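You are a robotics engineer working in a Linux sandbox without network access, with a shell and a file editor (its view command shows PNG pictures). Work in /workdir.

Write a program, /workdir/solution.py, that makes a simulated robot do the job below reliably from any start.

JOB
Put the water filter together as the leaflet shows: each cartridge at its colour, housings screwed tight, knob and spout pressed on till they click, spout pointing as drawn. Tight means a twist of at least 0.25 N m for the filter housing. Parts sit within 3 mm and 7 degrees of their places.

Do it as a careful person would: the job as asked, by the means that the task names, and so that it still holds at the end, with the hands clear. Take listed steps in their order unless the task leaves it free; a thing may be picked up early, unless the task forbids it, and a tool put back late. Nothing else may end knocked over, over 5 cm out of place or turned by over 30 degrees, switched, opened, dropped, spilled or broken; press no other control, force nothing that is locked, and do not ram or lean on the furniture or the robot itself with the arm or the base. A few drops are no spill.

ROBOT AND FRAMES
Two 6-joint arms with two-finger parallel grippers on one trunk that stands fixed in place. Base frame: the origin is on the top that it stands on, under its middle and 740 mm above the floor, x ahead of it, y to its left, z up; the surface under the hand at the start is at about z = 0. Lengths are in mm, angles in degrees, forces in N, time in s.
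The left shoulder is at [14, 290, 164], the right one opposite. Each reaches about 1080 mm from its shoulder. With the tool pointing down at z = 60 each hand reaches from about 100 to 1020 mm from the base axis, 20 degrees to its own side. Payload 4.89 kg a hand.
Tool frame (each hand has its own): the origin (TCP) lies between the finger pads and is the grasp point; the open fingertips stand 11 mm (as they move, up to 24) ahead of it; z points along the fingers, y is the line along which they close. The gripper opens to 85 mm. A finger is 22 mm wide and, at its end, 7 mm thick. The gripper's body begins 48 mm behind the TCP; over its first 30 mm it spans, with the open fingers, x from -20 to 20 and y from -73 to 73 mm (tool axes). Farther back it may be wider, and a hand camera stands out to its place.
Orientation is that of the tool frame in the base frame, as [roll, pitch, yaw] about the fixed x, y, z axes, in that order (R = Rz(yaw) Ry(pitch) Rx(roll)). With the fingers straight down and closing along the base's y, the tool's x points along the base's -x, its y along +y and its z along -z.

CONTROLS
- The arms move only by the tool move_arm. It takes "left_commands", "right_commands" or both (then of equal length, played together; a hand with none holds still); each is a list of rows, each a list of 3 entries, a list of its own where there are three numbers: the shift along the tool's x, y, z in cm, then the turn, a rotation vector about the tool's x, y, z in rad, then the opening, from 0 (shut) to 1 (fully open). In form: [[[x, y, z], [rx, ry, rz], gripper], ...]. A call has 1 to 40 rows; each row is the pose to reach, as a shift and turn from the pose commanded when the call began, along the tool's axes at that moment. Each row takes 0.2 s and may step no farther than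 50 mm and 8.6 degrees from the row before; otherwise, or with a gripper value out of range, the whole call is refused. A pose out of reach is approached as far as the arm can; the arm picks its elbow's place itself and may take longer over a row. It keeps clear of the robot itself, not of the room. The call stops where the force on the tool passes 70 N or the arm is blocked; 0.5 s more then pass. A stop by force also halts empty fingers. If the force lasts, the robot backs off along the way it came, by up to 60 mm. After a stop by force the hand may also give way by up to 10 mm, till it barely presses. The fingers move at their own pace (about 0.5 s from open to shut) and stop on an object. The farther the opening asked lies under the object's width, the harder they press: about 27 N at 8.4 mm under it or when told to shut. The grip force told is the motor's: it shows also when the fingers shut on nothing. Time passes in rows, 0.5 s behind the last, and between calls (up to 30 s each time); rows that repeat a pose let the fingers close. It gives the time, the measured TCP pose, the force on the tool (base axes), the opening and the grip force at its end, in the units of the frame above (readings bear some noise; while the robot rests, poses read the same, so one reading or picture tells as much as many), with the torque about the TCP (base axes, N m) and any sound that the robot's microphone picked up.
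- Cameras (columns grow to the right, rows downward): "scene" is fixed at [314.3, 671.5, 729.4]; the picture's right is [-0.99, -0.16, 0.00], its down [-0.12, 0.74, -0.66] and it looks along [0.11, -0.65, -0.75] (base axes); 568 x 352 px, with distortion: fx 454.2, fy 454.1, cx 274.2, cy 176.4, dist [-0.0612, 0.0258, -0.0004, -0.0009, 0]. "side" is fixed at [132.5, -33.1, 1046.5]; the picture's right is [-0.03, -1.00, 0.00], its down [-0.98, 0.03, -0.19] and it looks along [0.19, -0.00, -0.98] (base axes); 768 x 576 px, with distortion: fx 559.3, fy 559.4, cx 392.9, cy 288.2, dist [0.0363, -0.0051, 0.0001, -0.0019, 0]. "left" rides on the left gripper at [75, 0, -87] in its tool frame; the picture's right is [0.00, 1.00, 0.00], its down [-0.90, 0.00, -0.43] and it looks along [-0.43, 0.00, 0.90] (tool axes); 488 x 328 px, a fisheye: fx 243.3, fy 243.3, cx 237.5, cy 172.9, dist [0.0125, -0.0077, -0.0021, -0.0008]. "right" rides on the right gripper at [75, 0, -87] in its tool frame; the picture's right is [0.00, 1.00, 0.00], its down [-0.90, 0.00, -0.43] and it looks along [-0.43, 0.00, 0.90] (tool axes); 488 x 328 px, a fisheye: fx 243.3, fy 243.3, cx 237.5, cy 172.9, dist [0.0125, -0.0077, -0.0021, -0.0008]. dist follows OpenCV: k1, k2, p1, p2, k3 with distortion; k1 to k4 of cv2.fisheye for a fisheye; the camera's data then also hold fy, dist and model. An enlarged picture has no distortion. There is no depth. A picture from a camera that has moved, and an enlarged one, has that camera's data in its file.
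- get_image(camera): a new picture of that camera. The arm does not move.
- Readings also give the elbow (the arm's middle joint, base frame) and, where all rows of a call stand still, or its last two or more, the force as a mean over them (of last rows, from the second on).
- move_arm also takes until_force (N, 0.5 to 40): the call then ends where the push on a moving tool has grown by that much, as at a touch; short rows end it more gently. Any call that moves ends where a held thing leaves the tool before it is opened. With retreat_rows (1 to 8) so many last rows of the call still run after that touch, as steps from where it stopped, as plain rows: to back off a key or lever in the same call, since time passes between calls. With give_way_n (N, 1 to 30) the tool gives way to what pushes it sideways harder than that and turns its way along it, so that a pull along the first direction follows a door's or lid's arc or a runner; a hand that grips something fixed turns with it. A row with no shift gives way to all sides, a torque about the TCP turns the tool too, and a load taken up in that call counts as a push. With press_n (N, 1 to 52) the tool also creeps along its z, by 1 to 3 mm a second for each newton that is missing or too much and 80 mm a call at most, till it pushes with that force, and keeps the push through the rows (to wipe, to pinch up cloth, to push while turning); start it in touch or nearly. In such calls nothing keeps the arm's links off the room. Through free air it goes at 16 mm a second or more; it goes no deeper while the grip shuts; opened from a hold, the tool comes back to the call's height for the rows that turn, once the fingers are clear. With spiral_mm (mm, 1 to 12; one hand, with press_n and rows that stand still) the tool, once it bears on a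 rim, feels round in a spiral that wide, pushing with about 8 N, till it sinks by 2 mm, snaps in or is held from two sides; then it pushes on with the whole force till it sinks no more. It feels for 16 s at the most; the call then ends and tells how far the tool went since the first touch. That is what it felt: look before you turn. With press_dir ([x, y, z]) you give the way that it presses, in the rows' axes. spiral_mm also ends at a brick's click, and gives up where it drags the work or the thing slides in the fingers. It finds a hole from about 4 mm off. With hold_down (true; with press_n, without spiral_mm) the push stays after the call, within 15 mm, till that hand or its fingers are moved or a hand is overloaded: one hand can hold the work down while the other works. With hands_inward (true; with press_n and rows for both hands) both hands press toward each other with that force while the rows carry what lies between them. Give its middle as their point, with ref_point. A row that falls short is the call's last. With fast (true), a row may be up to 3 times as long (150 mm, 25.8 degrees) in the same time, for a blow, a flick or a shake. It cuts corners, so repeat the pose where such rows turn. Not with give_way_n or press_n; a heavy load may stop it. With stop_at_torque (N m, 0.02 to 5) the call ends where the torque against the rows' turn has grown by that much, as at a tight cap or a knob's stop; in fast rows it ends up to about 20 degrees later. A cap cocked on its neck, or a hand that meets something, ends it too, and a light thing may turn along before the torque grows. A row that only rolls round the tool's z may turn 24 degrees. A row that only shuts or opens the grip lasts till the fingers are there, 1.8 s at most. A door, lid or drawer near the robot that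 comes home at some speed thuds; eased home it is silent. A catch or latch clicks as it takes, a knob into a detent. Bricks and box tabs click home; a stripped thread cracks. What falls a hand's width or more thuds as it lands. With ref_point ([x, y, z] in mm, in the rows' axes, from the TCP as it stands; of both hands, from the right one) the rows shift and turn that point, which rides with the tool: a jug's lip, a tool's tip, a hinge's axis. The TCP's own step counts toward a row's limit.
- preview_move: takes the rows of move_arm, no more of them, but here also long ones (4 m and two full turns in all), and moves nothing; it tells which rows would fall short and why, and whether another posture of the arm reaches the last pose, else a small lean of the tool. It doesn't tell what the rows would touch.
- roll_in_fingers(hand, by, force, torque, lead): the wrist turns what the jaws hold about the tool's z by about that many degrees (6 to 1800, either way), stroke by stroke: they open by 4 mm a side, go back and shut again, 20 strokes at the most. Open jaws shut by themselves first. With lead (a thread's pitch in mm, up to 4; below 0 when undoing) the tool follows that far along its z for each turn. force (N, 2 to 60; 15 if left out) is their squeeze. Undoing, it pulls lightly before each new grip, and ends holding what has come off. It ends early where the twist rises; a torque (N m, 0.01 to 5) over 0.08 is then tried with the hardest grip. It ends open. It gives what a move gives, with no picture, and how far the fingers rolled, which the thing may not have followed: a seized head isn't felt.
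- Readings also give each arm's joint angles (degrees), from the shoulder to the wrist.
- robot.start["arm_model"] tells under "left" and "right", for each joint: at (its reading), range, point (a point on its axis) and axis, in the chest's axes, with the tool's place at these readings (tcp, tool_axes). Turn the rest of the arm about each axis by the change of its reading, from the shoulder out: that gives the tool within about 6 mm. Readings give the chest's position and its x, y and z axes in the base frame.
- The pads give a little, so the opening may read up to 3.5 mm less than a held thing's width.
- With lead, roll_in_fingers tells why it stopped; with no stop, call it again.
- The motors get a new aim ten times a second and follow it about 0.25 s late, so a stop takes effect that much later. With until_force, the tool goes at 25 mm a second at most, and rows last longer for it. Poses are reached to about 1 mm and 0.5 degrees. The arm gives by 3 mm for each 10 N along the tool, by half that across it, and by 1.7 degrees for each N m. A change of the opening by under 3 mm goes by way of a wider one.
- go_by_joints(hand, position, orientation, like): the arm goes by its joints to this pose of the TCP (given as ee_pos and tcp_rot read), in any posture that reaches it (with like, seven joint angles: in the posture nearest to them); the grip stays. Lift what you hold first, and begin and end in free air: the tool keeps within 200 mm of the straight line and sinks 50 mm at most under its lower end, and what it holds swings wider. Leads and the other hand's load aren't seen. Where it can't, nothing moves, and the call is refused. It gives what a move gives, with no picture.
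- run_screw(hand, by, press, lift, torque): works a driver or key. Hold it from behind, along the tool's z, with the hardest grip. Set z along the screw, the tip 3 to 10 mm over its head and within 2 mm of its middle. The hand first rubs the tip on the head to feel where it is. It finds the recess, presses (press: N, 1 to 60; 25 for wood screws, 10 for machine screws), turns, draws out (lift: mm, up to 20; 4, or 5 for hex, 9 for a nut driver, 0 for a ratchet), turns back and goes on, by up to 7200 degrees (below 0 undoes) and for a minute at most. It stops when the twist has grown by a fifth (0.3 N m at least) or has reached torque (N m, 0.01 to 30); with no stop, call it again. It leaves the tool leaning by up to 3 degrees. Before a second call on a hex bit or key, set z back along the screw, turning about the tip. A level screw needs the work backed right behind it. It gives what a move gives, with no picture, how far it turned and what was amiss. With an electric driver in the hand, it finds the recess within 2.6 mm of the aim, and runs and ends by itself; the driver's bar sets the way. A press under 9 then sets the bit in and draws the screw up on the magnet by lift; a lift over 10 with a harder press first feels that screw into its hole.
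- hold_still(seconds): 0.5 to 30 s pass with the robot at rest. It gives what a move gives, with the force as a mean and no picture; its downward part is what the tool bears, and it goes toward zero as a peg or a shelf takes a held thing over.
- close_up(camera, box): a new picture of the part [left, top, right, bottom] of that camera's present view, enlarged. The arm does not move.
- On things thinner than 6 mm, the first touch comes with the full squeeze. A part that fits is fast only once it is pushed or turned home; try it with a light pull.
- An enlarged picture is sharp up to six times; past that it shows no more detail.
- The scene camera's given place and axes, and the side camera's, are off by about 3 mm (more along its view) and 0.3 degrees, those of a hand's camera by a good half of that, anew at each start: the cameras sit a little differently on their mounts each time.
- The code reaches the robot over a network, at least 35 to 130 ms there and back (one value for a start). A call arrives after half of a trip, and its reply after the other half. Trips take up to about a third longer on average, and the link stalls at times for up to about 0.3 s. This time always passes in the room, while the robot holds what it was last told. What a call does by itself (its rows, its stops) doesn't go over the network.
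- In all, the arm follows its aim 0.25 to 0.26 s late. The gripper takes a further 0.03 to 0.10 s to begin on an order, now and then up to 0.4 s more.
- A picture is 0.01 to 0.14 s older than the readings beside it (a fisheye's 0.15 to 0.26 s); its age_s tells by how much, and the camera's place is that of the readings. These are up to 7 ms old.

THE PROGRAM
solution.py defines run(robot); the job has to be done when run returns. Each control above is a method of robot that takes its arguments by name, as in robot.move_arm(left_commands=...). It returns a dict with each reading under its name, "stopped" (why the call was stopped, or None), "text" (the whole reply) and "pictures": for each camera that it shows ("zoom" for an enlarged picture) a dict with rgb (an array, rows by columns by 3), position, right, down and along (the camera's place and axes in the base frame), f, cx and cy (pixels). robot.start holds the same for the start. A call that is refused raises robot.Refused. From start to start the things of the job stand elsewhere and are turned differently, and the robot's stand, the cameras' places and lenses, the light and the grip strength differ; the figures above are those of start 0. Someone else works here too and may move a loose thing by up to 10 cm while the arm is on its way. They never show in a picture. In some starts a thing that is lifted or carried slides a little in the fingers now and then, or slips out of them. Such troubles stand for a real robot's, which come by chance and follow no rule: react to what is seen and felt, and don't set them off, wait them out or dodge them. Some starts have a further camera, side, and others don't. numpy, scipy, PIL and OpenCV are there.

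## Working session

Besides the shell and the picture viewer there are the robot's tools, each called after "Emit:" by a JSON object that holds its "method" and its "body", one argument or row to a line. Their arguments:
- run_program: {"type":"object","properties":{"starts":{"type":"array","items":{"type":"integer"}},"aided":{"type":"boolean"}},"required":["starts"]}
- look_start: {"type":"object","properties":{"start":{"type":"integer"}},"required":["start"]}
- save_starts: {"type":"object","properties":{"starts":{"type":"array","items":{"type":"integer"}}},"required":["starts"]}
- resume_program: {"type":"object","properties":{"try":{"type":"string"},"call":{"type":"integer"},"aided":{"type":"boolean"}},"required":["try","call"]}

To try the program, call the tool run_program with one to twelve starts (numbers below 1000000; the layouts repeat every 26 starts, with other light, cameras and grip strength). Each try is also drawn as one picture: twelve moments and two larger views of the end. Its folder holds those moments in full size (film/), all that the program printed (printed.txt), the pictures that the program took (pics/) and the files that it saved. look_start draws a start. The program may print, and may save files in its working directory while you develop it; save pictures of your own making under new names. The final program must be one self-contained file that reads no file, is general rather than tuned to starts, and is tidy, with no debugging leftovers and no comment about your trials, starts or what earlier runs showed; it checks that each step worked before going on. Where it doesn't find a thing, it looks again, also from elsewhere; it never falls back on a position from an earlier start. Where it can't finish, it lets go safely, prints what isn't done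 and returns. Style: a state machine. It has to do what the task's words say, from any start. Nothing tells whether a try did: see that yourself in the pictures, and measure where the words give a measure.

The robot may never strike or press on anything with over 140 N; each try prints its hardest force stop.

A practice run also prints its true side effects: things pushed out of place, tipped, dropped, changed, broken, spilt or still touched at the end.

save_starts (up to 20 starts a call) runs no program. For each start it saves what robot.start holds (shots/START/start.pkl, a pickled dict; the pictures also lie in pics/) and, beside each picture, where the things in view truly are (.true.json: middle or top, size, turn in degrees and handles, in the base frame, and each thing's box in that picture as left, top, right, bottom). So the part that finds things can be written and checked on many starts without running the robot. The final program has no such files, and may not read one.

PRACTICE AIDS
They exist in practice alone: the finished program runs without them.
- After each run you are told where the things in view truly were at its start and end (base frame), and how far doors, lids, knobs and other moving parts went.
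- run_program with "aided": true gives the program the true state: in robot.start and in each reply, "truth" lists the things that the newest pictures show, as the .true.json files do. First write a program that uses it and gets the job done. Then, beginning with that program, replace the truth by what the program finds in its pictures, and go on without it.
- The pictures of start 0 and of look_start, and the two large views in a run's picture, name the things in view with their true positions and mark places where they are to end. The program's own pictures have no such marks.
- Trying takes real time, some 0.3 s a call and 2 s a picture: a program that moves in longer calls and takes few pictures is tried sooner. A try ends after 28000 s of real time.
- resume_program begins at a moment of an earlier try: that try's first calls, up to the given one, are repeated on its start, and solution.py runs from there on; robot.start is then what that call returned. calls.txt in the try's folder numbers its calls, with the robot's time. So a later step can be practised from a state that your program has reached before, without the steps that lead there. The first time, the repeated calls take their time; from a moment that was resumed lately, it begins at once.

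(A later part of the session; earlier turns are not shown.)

Emit:
{"method": "run_program", "body": {
  "starts": [128,135,136,137,138,139,140,141,142,143,145,146],
  "aided": false
}}

```text
start 128: the program ran to its end; ended at 656 s after 283 calls; force stops 0; side effects: none; picture: runs/040_start128/film.png
truly, at the start (base frame, mm): filter seal middle [225.0, 344.0, 20.0], turned 81.0 degrees; sediment cartridge middle [404.0, 465.0, 45.0], turned -134.0 degrees; filter seal middle [213.0, 270.0, 20.0], turned 81.0 degrees; carbon cartridge middle [397.0, 398.0, 45.0], turned 154.0 degrees; filter seal middle [201.0, 196.0, 20.0], turned 81.0 degrees; mineral cartridge middle [209.0, 428.0, 45.0], turned 4.0 degrees; filter housing middle [119.0, -81.0, 59.0], turned 109.0 degrees; filter housing middle [365.0, -147.0, 59.0], turned 96.0 degrees; filter housing middle [297.0, -46.0, 59.0], turned 85.0 degrees; filter spout middle [528.0, -114.0, 101.0], turned -67.0 degrees; filter tap knob middle [208.0, 116.0, 12.0], turned -151.0 degrees; water filter base middle [363.0, 180.0, 32.0], turned -90.0 degrees; juicer pusher middle [135.0, 875.0, 33.0], turned 90.0 degrees; spout holder middle [516.0, -87.0, 23.0], turned -92.0 degrees; water filter leaflet middle [608.0, 231.0, 133.0], turned -91.0 degrees; juicer auger middle [200.0, 945.0, 33.0], turned 107.0 degrees
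truly, at the end (base frame, mm): filter seal middle [353.0, 128.0, 33.0], turned 13.0 degrees; sediment cartridge middle [352.0, 299.0, 92.0], turned -164.0 degrees; filter seal middle [352.0, 214.0, 33.0], turned 7.0 degrees; carbon cartridge middle [352.0, 214.0, 92.0], turned 147.0 degrees; filter seal middle [351.0, 299.0, 33.0], turned 23.0 degrees; mineral cartridge middle [353.0, 129.0, 92.0], turned -130.0 degrees; filter housing middle [352.0, 299.0, 93.0], turned 98.0 degrees; filter housing middle [353.0, 129.0, 93.0], turned 118.0 degrees; filter housing middle [353.0, 214.0, 93.0], turned 45.0 degrees; filter spout middle [378.0, 13.0, 114.0], turned -90.0 degrees; filter tap knob middle [326.0, 40.0, 47.0], turned 165.0 degrees
The water filter is assembled.

start 135: the program ran to its end; ended at 595 s after 259 calls; force stops 0; side effects: none; picture: runs/040_start135/film.png
truly, at the start (base frame, mm): filter seal middle [203.0, 235.0, 20.0], turned 104.0 degrees; sediment cartridge middle [376.0, 409.0, 45.0], turned -38.0 degrees; filter seal middle [221.0, 162.0, 20.0], turned 104.0 degrees; carbon cartridge middle [400.0, 325.0, 45.0], turned 149.0 degrees; filter seal middle [239.0, 89.0, 20.0], turned 104.0 degrees; mineral cartridge middle [209.0, 323.0, 45.0], turned 82.0 degrees; filter housing middle [207.0, -190.0, 59.0], turned 105.0 degrees; filter housing middle [292.0, -286.0, 59.0], turned -2.0 degrees; filter housing middle [301.0, -156.0, 59.0], turned -72.0 degrees; filter spout middle [452.0, -258.0, 101.0], turned -100.0 degrees; filter tap knob middle [163.0, -45.0, 12.0], turned -90.0 degrees; water filter leaflet middle [598.0, 225.0, 133.0], turned -88.0 degrees; spout holder middle [457.0, -230.0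, 23.0], turned -125.0 degrees; water filter base middle [363.0, 80.0, 32.0], turned -90.0 degrees
truly, at the end (base frame, mm): filter seal middle [353.0, 28.0, 33.0], turned 167.0 degrees; sediment cartridge middle [355.0, 199.0, 92.0], turned -35.0 degrees; filter seal middle [354.0, 113.0, 33.0], turned 148.0 degrees; carbon cartridge middle [355.0, 114.0, 92.0], turned 148.0 degrees; filter seal middle [355.0, 198.0, 33.0], turned 164.0 degrees; mineral cartridge middle [354.0, 28.0, 92.0], turned 82.0 degrees; filter housing middle [354.0, 113.0, 93.0], turned 61.0 degrees; filter housing middle [354.0, 28.0, 93.0], turned 14.0 degrees; filter housing middle [355.0, 198.0, 93.0], turned -81.0 degrees; filter spout middle [377.0, -87.0, 114.0], turned -91.0 degrees; filter tap knob middle [325.0, -59.0, 47.0], turned -136.0 degrees
The water filter is assembled.

start 136: the program ran to its end; ended at 627 s after 280 calls; force stops 0; side effects: none; picture: runs/040_start136/film.png
truly, at the start (base frame, mm): filter seal middle [139.0, 208.0, 20.0], turned 96.0 degrees; sediment cartridge middle [192.0, 506.0, 45.0], turned -105.0 degrees; filter seal middle [147.0, 133.0, 20.0], turned 96.0 degrees; carbon cartridge middle [351.0, 408.0, 45.0], turned -99.0 degrees; filter seal middle [155.0, 58.0, 20.0], turned 96.0 degrees; mineral cartridge middle [139.0, 315.0, 45.0], turned -156.0 degrees; filter housing middle [112.0, -161.0, 59.0], turned -129.0 degrees; filter housing middle [209.0, -284.0, 59.0], turned -155.0 degrees; filter housing middle [266.0, -188.0, 59.0], turned 162.0 degrees; filter spout middle [386.0, -210.0, 101.0], turned -87.0 degrees; filter tap knob middle [170.0, -21.0, 12.0], turned -61.0 degrees; water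 filter leaflet middle [560.0, 40.0, 133.0], turned -93.0 degrees; spout holder middle [385.0, -181.0, 23.0], turned -112.0 degrees; water filter base middle [313.0, 80.0, 32.0], turned -90.0 degrees; tall plate hoop middle [406.0, -530.0, 64.0], turned -90.0 degrees; tall plate hoop middle [364.0, -530.0, 64.0], turned -90.0 degrees
truly, at the end (base frame, mm): filter seal middle [302.0, 28.0, 33.0], turned 8.0 degrees; sediment cartridge middle [303.0, 199.0, 92.0], turned 135.0 degrees; filter seal middle [302.0, 114.0, 33.0], turned 155.0 degrees; carbon cartridge middle [302.0, 114.0, 92.0], turned -100.0 degrees; filter seal middle [303.0, 199.0, 33.0], turned 156.0 degrees; mineral cartridge middle [302.0, 29.0, 92.0], turned 114.0 degrees; filter housing middle [303.0, 113.0, 93.0], turned -109.0 degrees; filter housing middle [302.0, 28.0, 93.0], turned 12.0 degrees; filter housing middle [303.0, 198.0, 93.0], turned 151.0 degrees; filter spout middle [325.0, -87.0, 114.0], turned -91.0 degrees; filter tap knob middle [273.0, -59.0, 47.0], turned -91.0 degrees
The water filter is assembled.

start 137: the program ran to its end; ended at 587 s after 258 calls; force stops 0; side effects: none; picture: runs/040_start137/film.png
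truly, at the start (base frame, mm): filter seal middle [259.0, 277.0, 20.0], turned 94.0 degrees; sediment cartridge middle [339.0, 529.0, 45.0], turned 56.0 degrees; filter seal middle [264.0, 203.0, 20.0], turned 94.0 degrees; carbon cartridge middle [499.0, 406.0, 45.0], turned -95.0 degrees; filter seal middle [268.0, 128.0, 20.0], turned 94.0 degrees; mineral cartridge middle [297.0, 401.0, 45.0], turned 172.0 degrees; filter housing middle [281.0, -13.0, 59.0], turned -94.0 degrees; filter housing middle [305.0, -150.0, 59.0], turned 136.0 degrees; filter housing middle [409.0, -55.0, 59.0], turned 91.0 degrees; filter spout middle [522.0, -175.0, 101.0], turned -87.0 degrees; filter tap knob middle [269.0, 51.0, 12.0], turned 118.0 degrees; spout holder middle [520.0, -146.0, 23.0], turned -112.0 degrees; water filter leaflet middle [630.0, 152.0, 133.0], turned -85.0 degrees; water filter base middle [413.0, 180.0, 32.0], turned -90.0 degrees; tall plate hoop middle [506.0, -430.0, 64.0], turned -90.0 degrees; tall plate hoop middle [464.0, -430.0, 64.0], turned -90.0 degrees
truly, at the end (base frame, mm): filter seal middle [402.0, 131.0, 33.0], turned 18.0 degrees; sediment cartridge middle [403.0, 300.0, 92.0], turned 56.0 degrees; filter seal middle [403.0, 215.0, 33.0], turned 153.0 degrees; carbon cartridge middle [403.0, 215.0, 92.0], turned -95.0 degrees; filter seal middle [402.0, 300.0, 33.0], turned 153.0 degrees; mineral cartridge middle [403.0, 130.0, 92.0], turned 171.0 degrees; filter housing middle [402.0, 300.0, 93.0], turned -61.0 degrees; filter housing middle [403.0, 130.0, 93.0], turned 96.0 degrees; filter housing middle [403.0, 215.0, 93.0], turned 54.0 degrees; filter spout middle [426.0, 15.0, 114.0], turned -92.0 degrees; filter tap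 knob middle [375.0, 42.0, 47.0], turned 88.0 degrees
The water filter is assembled.

start 138: the program ran to its end; ended at 603 s after 261 calls; force stops 0; side effects: none; picture: runs/040_start138/film.png
truly, at the start (base frame, mm): filter seal middle [258.0, 195.0, 20.0], turned 73.0 degrees; sediment cartridge middle [477.0, 363.0, 45.0], turned -105.0 degrees; filter seal middle [237.0, 123.0, 20.0], turned 73.0 degrees; carbon cartridge middle [522.0, 202.0, 45.0], turned 154.0 degrees; filter seal middle [215.0, 51.0, 20.0], turned 73.0 degrees; mineral cartridge middle [307.0, 357.0, 45.0], turned 30.0 degrees; filter housing middle [131.0, -65.0, 59.0], turned 70.0 degrees; filter housing middle [431.0, -293.0, 59.0], turned -35.0 degrees; filter housing middle [386.0, -106.0, 59.0], turned 121.0 degrees; filter spout middle [574.0, -204.0, 101.0], turned -73.0 degrees; filter tap knob middle [230.0, -39.0, 12.0], turned 59.0 degrees; spout holder middle [565.0, -177.0, 23.0], turned -98.0 degrees; water filter leaflet middle [666.0, 119.0, 133.0], turned -91.0 degrees; water filter base middle [413.0, 130.0, 32.0], turned -90.0 degrees; tall plate hoop middle [506.0, -480.0, 64.0], turned -90.0 degrees; tall plate hoop middle [464.0, -480.0, 64.0], turned -90.0 degrees
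truly, at the end (base frame, mm): filter seal middle [403.0, 79.0, 33.0], turned 30.0 degrees; sediment cartridge middle [403.0, 251.0, 92.0], turned -104.0 degrees; filter seal middle [402.0, 250.0, 33.0], turned 30.0 degrees; carbon cartridge middle [403.0, 165.0, 92.0], turned 154.0 degrees; filter seal middle [403.0, 165.0, 33.0], turned 164.0 degrees; mineral cartridge middle [403.0, 80.0, 92.0], turned 15.0 degrees; filter housing middle [403.0, 250.0, 94.0], turned 68.0 degrees; filter housing middle [403.0, 80.0, 93.0], turned -14.0 degrees; filter housing middle [403.0, 165.0, 93.0], turned 173.0 degrees; filter spout middle [428.0, -35.0, 114.0], turned -89.0 degrees; filter tap knob middle [375.0, -8.0, 47.0], turned 29.0 degrees
The water filter is assembled.

start 139: the program ran to its end; ended at 634 s after 276 calls; force stops 0; side effects: none; picture: runs/040_start139/film.png
truly, at the start (base frame, mm): filter seal middle [209.0, 188.0, 20.0], turned 78.0 degrees; sediment cartridge middle [474.0, 353.0, 45.0], turned 133.0 degrees; filter seal middle [194.0, 115.0, 20.0], turned 78.0 degrees; carbon cartridge middle [380.0, 315.0, 45.0], turned -133.0 degrees; filter seal middle [178.0, 41.0, 20.0], turned 78.0 degrees; mineral cartridge middle [297.0, 349.0, 45.0], turned 6.0 degrees; filter housing middle [255.0, -201.0, 59.0], turned 42.0 degrees; filter housing middle [317.0, -345.0, 59.0], turned -178.0 degrees; filter housing middle [352.0, -150.0, 59.0], turned 87.0 degrees; filter spout middle [458.0, -225.0, 101.0], turned -89.0 degrees; filter tap knob middle [89.0, 48.0, 12.0], turned 81.0 degrees; water filter leaflet middle [619.0, 100.0, 133.0], turned -90.0 degrees; spout holder middle [458.0, -196.0, 23.0],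 turned -114.0 degrees; tall plate hoop middle [456.0, -530.0, 64.0], turned -90.0 degrees; tall plate hoop middle [414.0, -530.0, 64.0], turned -90.0 degrees
truly, at the end (base frame, mm): filter seal middle [352.0, 31.0, 33.0], turned 18.0 degrees; sediment cartridge middle [352.0, 200.0, 92.0], turned 118.0 degrees; filter seal middle [351.0, 201.0, 33.0], turned 12.0 degrees; carbon cartridge middle [352.0, 116.0, 92.0], turned -146.0 degrees; filter seal middle [352.0, 115.0, 33.0], turned 152.0 degrees; mineral cartridge middle [352.0, 31.0, 92.0], turned -9.0 degrees; filter housing middle [352.0, 201.0, 93.0], turned 32.0 degrees; filter housing middle [352.0, 31.0, 93.0], turned 145.0 degrees; filter housing middle [352.0, 116.0, 93.0], turned 47.0 degrees; filter spout middle [377.0, -85.0, 114.0], turned -89.0 degrees; filter tap knob middle [325.0, -57.0, 47.0], turned -129.0 degrees
The water filter is assembled.

start 140: the program ran to its end; ended at 1042 s after 497 calls; force stops 0; side effects: none; picture: runs/040_start140/film.png
truly, at the start (base frame, mm): filter seal middle [223.0, 73.0, 20.0], turned 107.0 degrees; sediment cartridge middle [419.0, 291.0, 45.0], turned 78.0 degrees; filter seal middle [244.0, 2.0, 20.0], turned 107.0 degrees; carbon cartridge middle [512.0, 155.0, 45.0], turned -149.0 degrees; filter seal middle [266.0, -70.0, 20.0], turned 107.0 degrees; mineral cartridge middle [284.0, 223.0, 45.0], turned -140.0 degrees; filter housing middle [277.0, -325.0, 59.0], turned 88.0 degrees; filter housing middle [414.0, -326.0, 59.0], turned 33.0 degrees; filter housing middle [365.0, -204.0, 59.0], turned 70.0 degrees; filter spout middle [520.0, -342.0, 101.0], turned -93.0 degrees; filter tap knob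 middle [276.0, -211.0, 12.0], turned 77.0 degrees; water filter leaflet middle [657.0, 49.0, 133.0], turned -88.0 degrees; tall plate hoop middle [506.0, -580.0, 64.0], turned -90.0 degrees; tall plate hoop middle [464.0, -580.0, 64.0], turned -90.0 degrees; tall plate hoop middle [422.0, -580.0, 64.0], turned -90.0 degrees; low plate hoop middle [378.0, -580.0, 46.0], turned -90.0 degrees
truly, at the end (base frame, mm): filter seal middle [403.0, 151.0, 33.0], turned 167.0 degrees; sediment cartridge middle [404.0, 150.0, 92.0], turned 62.0 degrees; filter seal middle [403.0, 66.0, 33.0], turned 167.0 degrees; carbon cartridge middle [403.0, 66.0, 92.0], turned -54.0 degrees; filter seal middle [403.0, -20.0, 33.0], turned 151.0 degrees; mineral cartridge middle [403.0, -19.0, 92.0], turned -140.0 degrees; filter housing middle [403.0, 66.0, 93.0], turned 50.0 degrees; filter housing middle [403.0, -19.0, 93.0], turned -30.0 degrees; filter housing middle [403.0, 151.0, 93.0], turned 144.0 degrees; filter spout middle [426.0, -135.0, 114.0], turned -91.0 degrees; filter tap knob middle [374.0, -107.0, 47.0], turned 107.0 degrees
carry: the black cartridge slipped out of the fingers
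carry: the housing slipped out of the fingers
The water filter is assembled.

start 141: the program ran to its end; ended at 612 s after 256 calls; force stops 0; side effects: none; picture: runs/040_start141/film.png
truly, at the start (base frame, mm): filter seal middle [242.0, 171.0, 20.0], turned 87.0 degrees; sediment cartridge middle [264.0, 372.0, 45.0], turned 95.0 degrees; filter seal middle [238.0, 96.0, 20.0], turned 87.0 degrees; carbon cartridge middle [476.0, 298.0, 45.0], turned -81.0 degrees; filter seal middle [234.0, 21.0, 20.0], turned 87.0 degrees; mineral cartridge middle [248.0, 300.0, 45.0], turned -45.0 degrees; filter housing middle [282.0, -129.0, 59.0], turned 170.0 degrees; filter housing middle [361.0, -337.0, 59.0], turned 94.0 degrees; filter housing middle [402.0, -134.0, 59.0], turned 178.0 degrees; filter spout middle [591.0, -243.0, 101.0], turned -73.0 degrees; filter tap knob middle [256.0, -55.0, 12.0], turned 75.0 degrees; spout holder middle [583.0, -215.0, 23.0], turned -98.0 degrees; water filter leaflet middle [637.0, 71.0, 133.0], turned -91.0 degrees; tall plate hoop middle [506.0, -530.0, 64.0], turned -90.0 degrees; tall plate hoop middle [464.0, -530.0, 64.0], turned -90.0 degrees; water filter base middle [413.0, 80.0, 32.0], turned -90.0 degrees
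truly, at the end (base frame, mm): filter seal middle [403.0, 30.0, 33.0], turned 163.0 degrees; sediment cartridge middle [402.0, 200.0, 92.0], turned 5.0 degrees; filter seal middle [401.0, 200.0, 33.0], turned 160.0 degrees; carbon cartridge middle [402.0, 115.0, 92.0], turned -81.0 degrees; filter seal middle [403.0, 115.0, 33.0], turned 163.0 degrees; mineral cartridge middle [403.0, 29.0, 92.0], turned -90.0 degrees; filter housing middle [402.0, 200.0, 93.0], turned 163.0 degrees; filter housing middle [402.0, 115.0, 93.0], turned 118.0 degrees; filter housing middle [403.0, 30.0, 93.0], turned 112.0 degrees; filter spout middle [428.0, -86.0, 114.0], turned -89.0 degrees; filter tap knob middle [376.0, -59.0, 47.0], turned 47.0 degrees
The water filter is assembled.

start 142: the program ran to its end; ended at 720 s after 333 calls; force stops 0; side effects: none; picture: runs/040_start142/film.png
truly, at the start (base frame, mm): filter seal middle [259.0, 165.0, 20.0], turned 90.0 degrees; sediment cartridge middle [442.0, 408.0, 45.0], turned -102.0 degrees; filter seal middle [259.0, 90.0, 20.0], turned 90.0 degrees; carbon cartridge middle [379.0, 296.0, 45.0], turned -99.0 degrees; filter seal middle [258.0, 15.0, 20.0], turned 90.0 degrees; mineral cartridge middle [266.0, 315.0, 45.0], turned -30.0 degrees; filter housing middle [190.0, -183.0, 59.0], turned -116.0 degrees; filter housing middle [308.0, -323.0, 59.0], turned 70.0 degrees; filter housing middle [298.0, -202.0, 59.0], turned -107.0 degrees; filter spout middle [615.0, -304.0, 101.0], turned -62.0 degrees; filter tap knob middle [188.0, -5.0, 12.0], turned 116.0 degrees; water filter leaflet middle [631.0, 14.0, 133.0], turned -101.0 degrees; spout holder middle [602.0, -278.0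, 23.0], turned -87.0 degrees; tall plate hoop middle [506.0, -580.0, 64.0], turned -90.0 degrees; tall plate hoop middle [464.0, -580.0, 64.0], turned -90.0 degrees; water filter base middle [413.0, 30.0, 32.0], turned -90.0 degrees
truly, at the end (base frame, mm): filter seal middle [402.0, -21.0, 33.0], turned 15.0 degrees; sediment cartridge middle [401.0, 149.0, 92.0], turned -116.0 degrees; filter seal middle [401.0, 150.0, 33.0], turned 15.0 degrees; carbon cartridge middle [402.0, 65.0, 92.0], turned -101.0 degrees; filter seal middle [402.0, 64.0, 33.0], turned 169.0 degrees; mineral cartridge middle [402.0, -20.0, 92.0], turned -77.0 degrees; filter housing middle [401.0, 65.0, 93.0], turned -94.0 degrees; filter housing middle [402.0, -20.0, 93.0], turned 35.0 degrees; filter housing middle [400.0, 149.0, 93.0], turned -120.0 degrees; filter spout middle [426.0, -136.0, 114.0], turned -91.0 degrees; filter tap knob middle [375.0, -109.0, 47.0], turned 132.0 degrees
The water filter is assembled.

start 143: the program ran to its end; ended at 561 s after 253 calls; force stops 0; side effects: none; picture: runs/040_start143/film.png
truly, at the start (base frame, mm): filter seal middle [186.0, 204.0, 20.0], turned 110.0 degrees; sediment cartridge middle [453.0, 360.0, 45.0], turned 151.0 degrees; filter seal middle [211.0, 133.0, 20.0], turned 110.0 degrees; carbon cartridge middle [470.0, 180.0, 45.0], turned 17.0 degrees; filter seal middle [236.0, 62.0, 20.0], turned 110.0 degrees; mineral cartridge middle [275.0, 310.0, 45.0], turned 159.0 degrees; filter housing middle [165.0, -157.0, 59.0], turned -131.0 degrees; filter housing middle [311.0, -251.0, 59.0], turned -14.0 degrees; filter housing middle [372.0, -145.0, 59.0], turned 93.0 degrees;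 filter spout middle [498.0, -207.0, 101.0], turned -63.0 degrees; filter tap knob middle [244.0, -55.0, 12.0], turned 123.0 degrees; water filter leaflet middle [619.0, 100.0, 133.0], turned -90.0 degrees; spout holder middle [485.0, -181.0, 23.0], turned -88.0 degrees; water filter base middle [363.0, 80.0, 32.0], turned -90.0 degrees; tall plate hoop middle [456.0, -530.0, 64.0], turned -90.0 degrees; tall plate hoop middle [414.0, -530.0, 64.0], turned -90.0 degrees
truly, at the end (base frame, mm): filter seal middle [354.0, 29.0, 33.0], turned 155.0 degrees; sediment cartridge middle [354.0, 198.0, 92.0], turned 137.0 degrees; filter seal middle [353.0, 114.0, 33.0], turned 154.0 degrees; carbon cartridge middle [354.0, 114.0, 92.0], turned 17.0 degrees; filter seal middle [353.0, 198.0, 33.0], turned 169.0 degrees; mineral cartridge middle [355.0, 29.0, 92.0], turned 144.0 degrees; filter housing middle [354.0, 113.0, 93.0], turned -112.0 degrees; filter housing middle [354.0, 198.0, 93.0], turned -24.0 degrees; filter housing middle [354.0, 28.0, 93.0], turned 55.0 degrees; filter spout middle [378.0, -87.0, 114.0], turned -90.0 degrees; filter tap knob middle [326.0, -60.0, 47.0], turned 152.0 degrees
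The water filter is assembled.

start 145: the program ran to its end; ended at 606 s after 257 calls; force stops 0; side effects: none; picture: runs/040_start145/film.png
truly, at the start (base frame, mm): filter seal middle [158.0, 151.0, 20.0], turned 83.0 degrees; sediment cartridge middle [307.0, 507.0, 45.0], turned -122.0 degrees; filter seal middle [149.0, 77.0, 20.0], turned 83.0 degrees; carbon cartridge middle [401.0, 351.0, 45.0], turned 36.0 degrees; filter seal middle [140.0, 2.0, 20.0], turned 83.0 degrees; mineral cartridge middle [224.0, 413.0, 45.0], turned -103.0 degrees; filter housing middle [208.0, -211.0, 59.0], turned -96.0 degrees; filter housing middle [322.0, -278.0, 59.0], turned -31.0 degrees; filter housing middle [347.0, -125.0, 59.0], turned 136.0 degrees; filter spout middle [508.0, -210.0, 101.0], turned -88.0 degrees; filter tap knob middle [221.0, -133.0, 12.0], turned 64.0 degrees; water filter leaflet middle [557.0, 180.0, 133.0], turned -91.0 degrees; spout holder middle [507.0, -181.0, 23.0], turned -113.0 degrees; water filter base middle [313.0, 130.0, 32.0], turned -90.0 degrees; tall plate hoop middle [406.0, -480.0, 64.0], turned -90.0 degrees; tall plate hoop middle [364.0, -480.0, 64.0], turned -90.0 degrees
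truly, at the end (base frame, mm): filter seal middle [301.0, 164.0, 33.0], turned 148.0 degrees; sediment cartridge middle [302.0, 250.0, 92.0], turned -124.0 degrees; filter seal middle [301.0, 250.0, 33.0], turned 158.0 degrees; carbon cartridge middle [301.0, 165.0, 92.0], turned 36.0 degrees; filter seal middle [301.0, 80.0, 33.0], turned 113.0 degrees; mineral cartridge middle [302.0, 79.0, 92.0], turned -147.0 degrees; filter housing middle [301.0, 79.0, 93.0], turned -140.0 degrees; filter housing middle [301.0, 249.0, 93.0], turned 44.0 degrees; filter housing middle [301.0, 164.0, 93.0], turned 100.0 degrees; filter spout middle [326.0, -36.0, 114.0], turned -89.0 degrees; filter tap knob middle [274.0, -9.0, 47.0], turned 94.0 degrees
The water filter is assembled.

start 146: the program ran to its end; ended at 708 s after 329 calls; force stops 0; side effects: none; picture: runs/040_start146/film.png
truly, at the start (base frame, mm): filter seal middle [132.0, 214.0, 20.0], turned 110.0 degrees; sediment cartridge middle [331.0, 383.0, 45.0], turned 134.0 degrees; filter seal middle [158.0, 144.0, 20.0], turned 110.0 degrees; carbon cartridge middle [305.0, 304.0, 45.0], turned -119.0 degrees; filter seal middle [184.0, 73.0, 20.0], turned 110.0 degrees; mineral cartridge middle [253.0, 382.0, 45.0], turned 87.0 degrees; filter housing middle [85.0, -162.0, 59.0], turned 158.0 degrees; filter housing middle [164.0, -262.0, 59.0], turned 53.0 degrees; filter housing middle [185.0, -141.0, 59.0], turned 125.0 degrees; filter spout middle [458.0, -159.0, 101.0], turned -83.0 degrees; filter tap knob middle [197.0, -57.0, 12.0], turned 56.0 degrees; water filter leaflet middle [518.0, 181.0, 133.0], turned -84.0 degrees; spout holder middle [454.0, -130.0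, 23.0], turned -108.0 degrees
truly, at the end (base frame, mm): filter seal middle [302.0, 28.0, 33.0], turned 5.0 degrees; sediment cartridge middle [302.0, 198.0, 92.0], turned 134.0 degrees; filter seal middle [301.0, 113.0, 33.0], turned 169.0 degrees; carbon cartridge middle [302.0, 113.0, 92.0], turned -120.0 degrees; filter seal middle [301.0, 198.0, 33.0], turned 154.0 degrees; mineral cartridge middle [302.0, 28.0, 92.0], turned -93.0 degrees; filter housing middle [302.0, 113.0, 93.0], turned 179.0 degrees; filter housing middle [302.0, 28.0, 93.0], turned 70.0 degrees; filter housing middle [302.0, 198.0, 93.0], turned 113.0 degrees; filter spout middle [326.0, -88.0, 114.0], turned -89.0 degrees; filter tap knob middle [274.0, -60.0, 47.0], turned 42.0 degrees
check: the base is not where it was
check: the base is not where it was
align: the base is not where it was
align: the base is not where it was
check: the base is not where it was
The water filter is assembled.
```

```bash
cd /workdir; wc -l solution.py; python -c "import ast;ast.parse(open('solution.py').read());print('ok')"; grep -n -i -E "truth|open\(|pickle|imwrite" solution.py | head; ls runs | tail -14
```

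```text
2289 solution.py
ok
1657:    def is_open(shift):
1663:        pushes = takewhile(lambda count: is_open(count * way), (0.2, 0.5, 1, 2, 3, 4))
2014:    def reopen(self):
037_start144
039_start128
040_start128
040_start135
040_start136
040_start137
040_start138
040_start139
040_start140
040_start141
040_start142
040_start143
040_start145
040_start146
```

View /workdir/runs/040_start140/film.png

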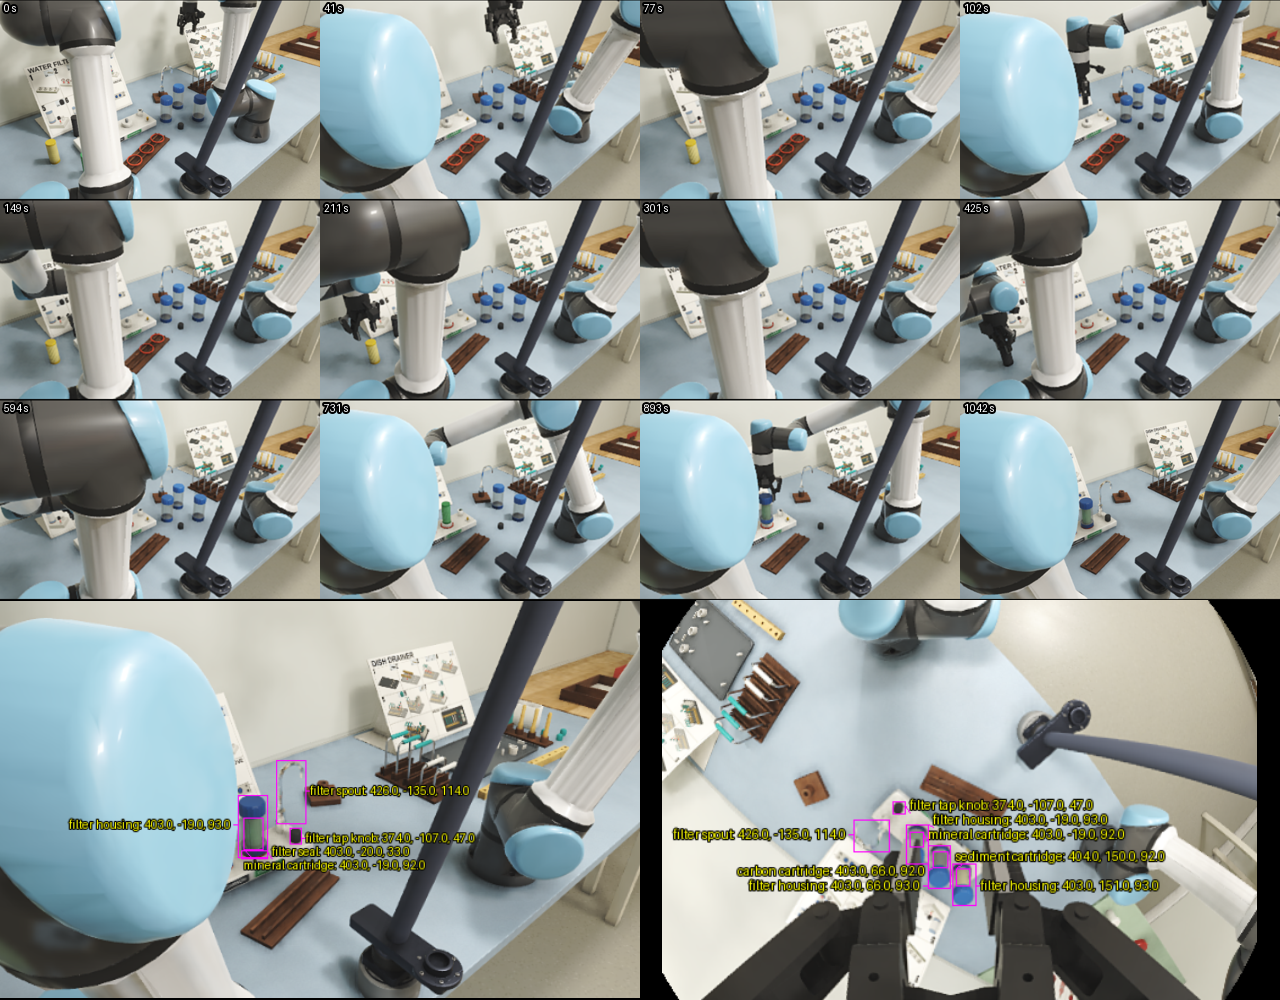

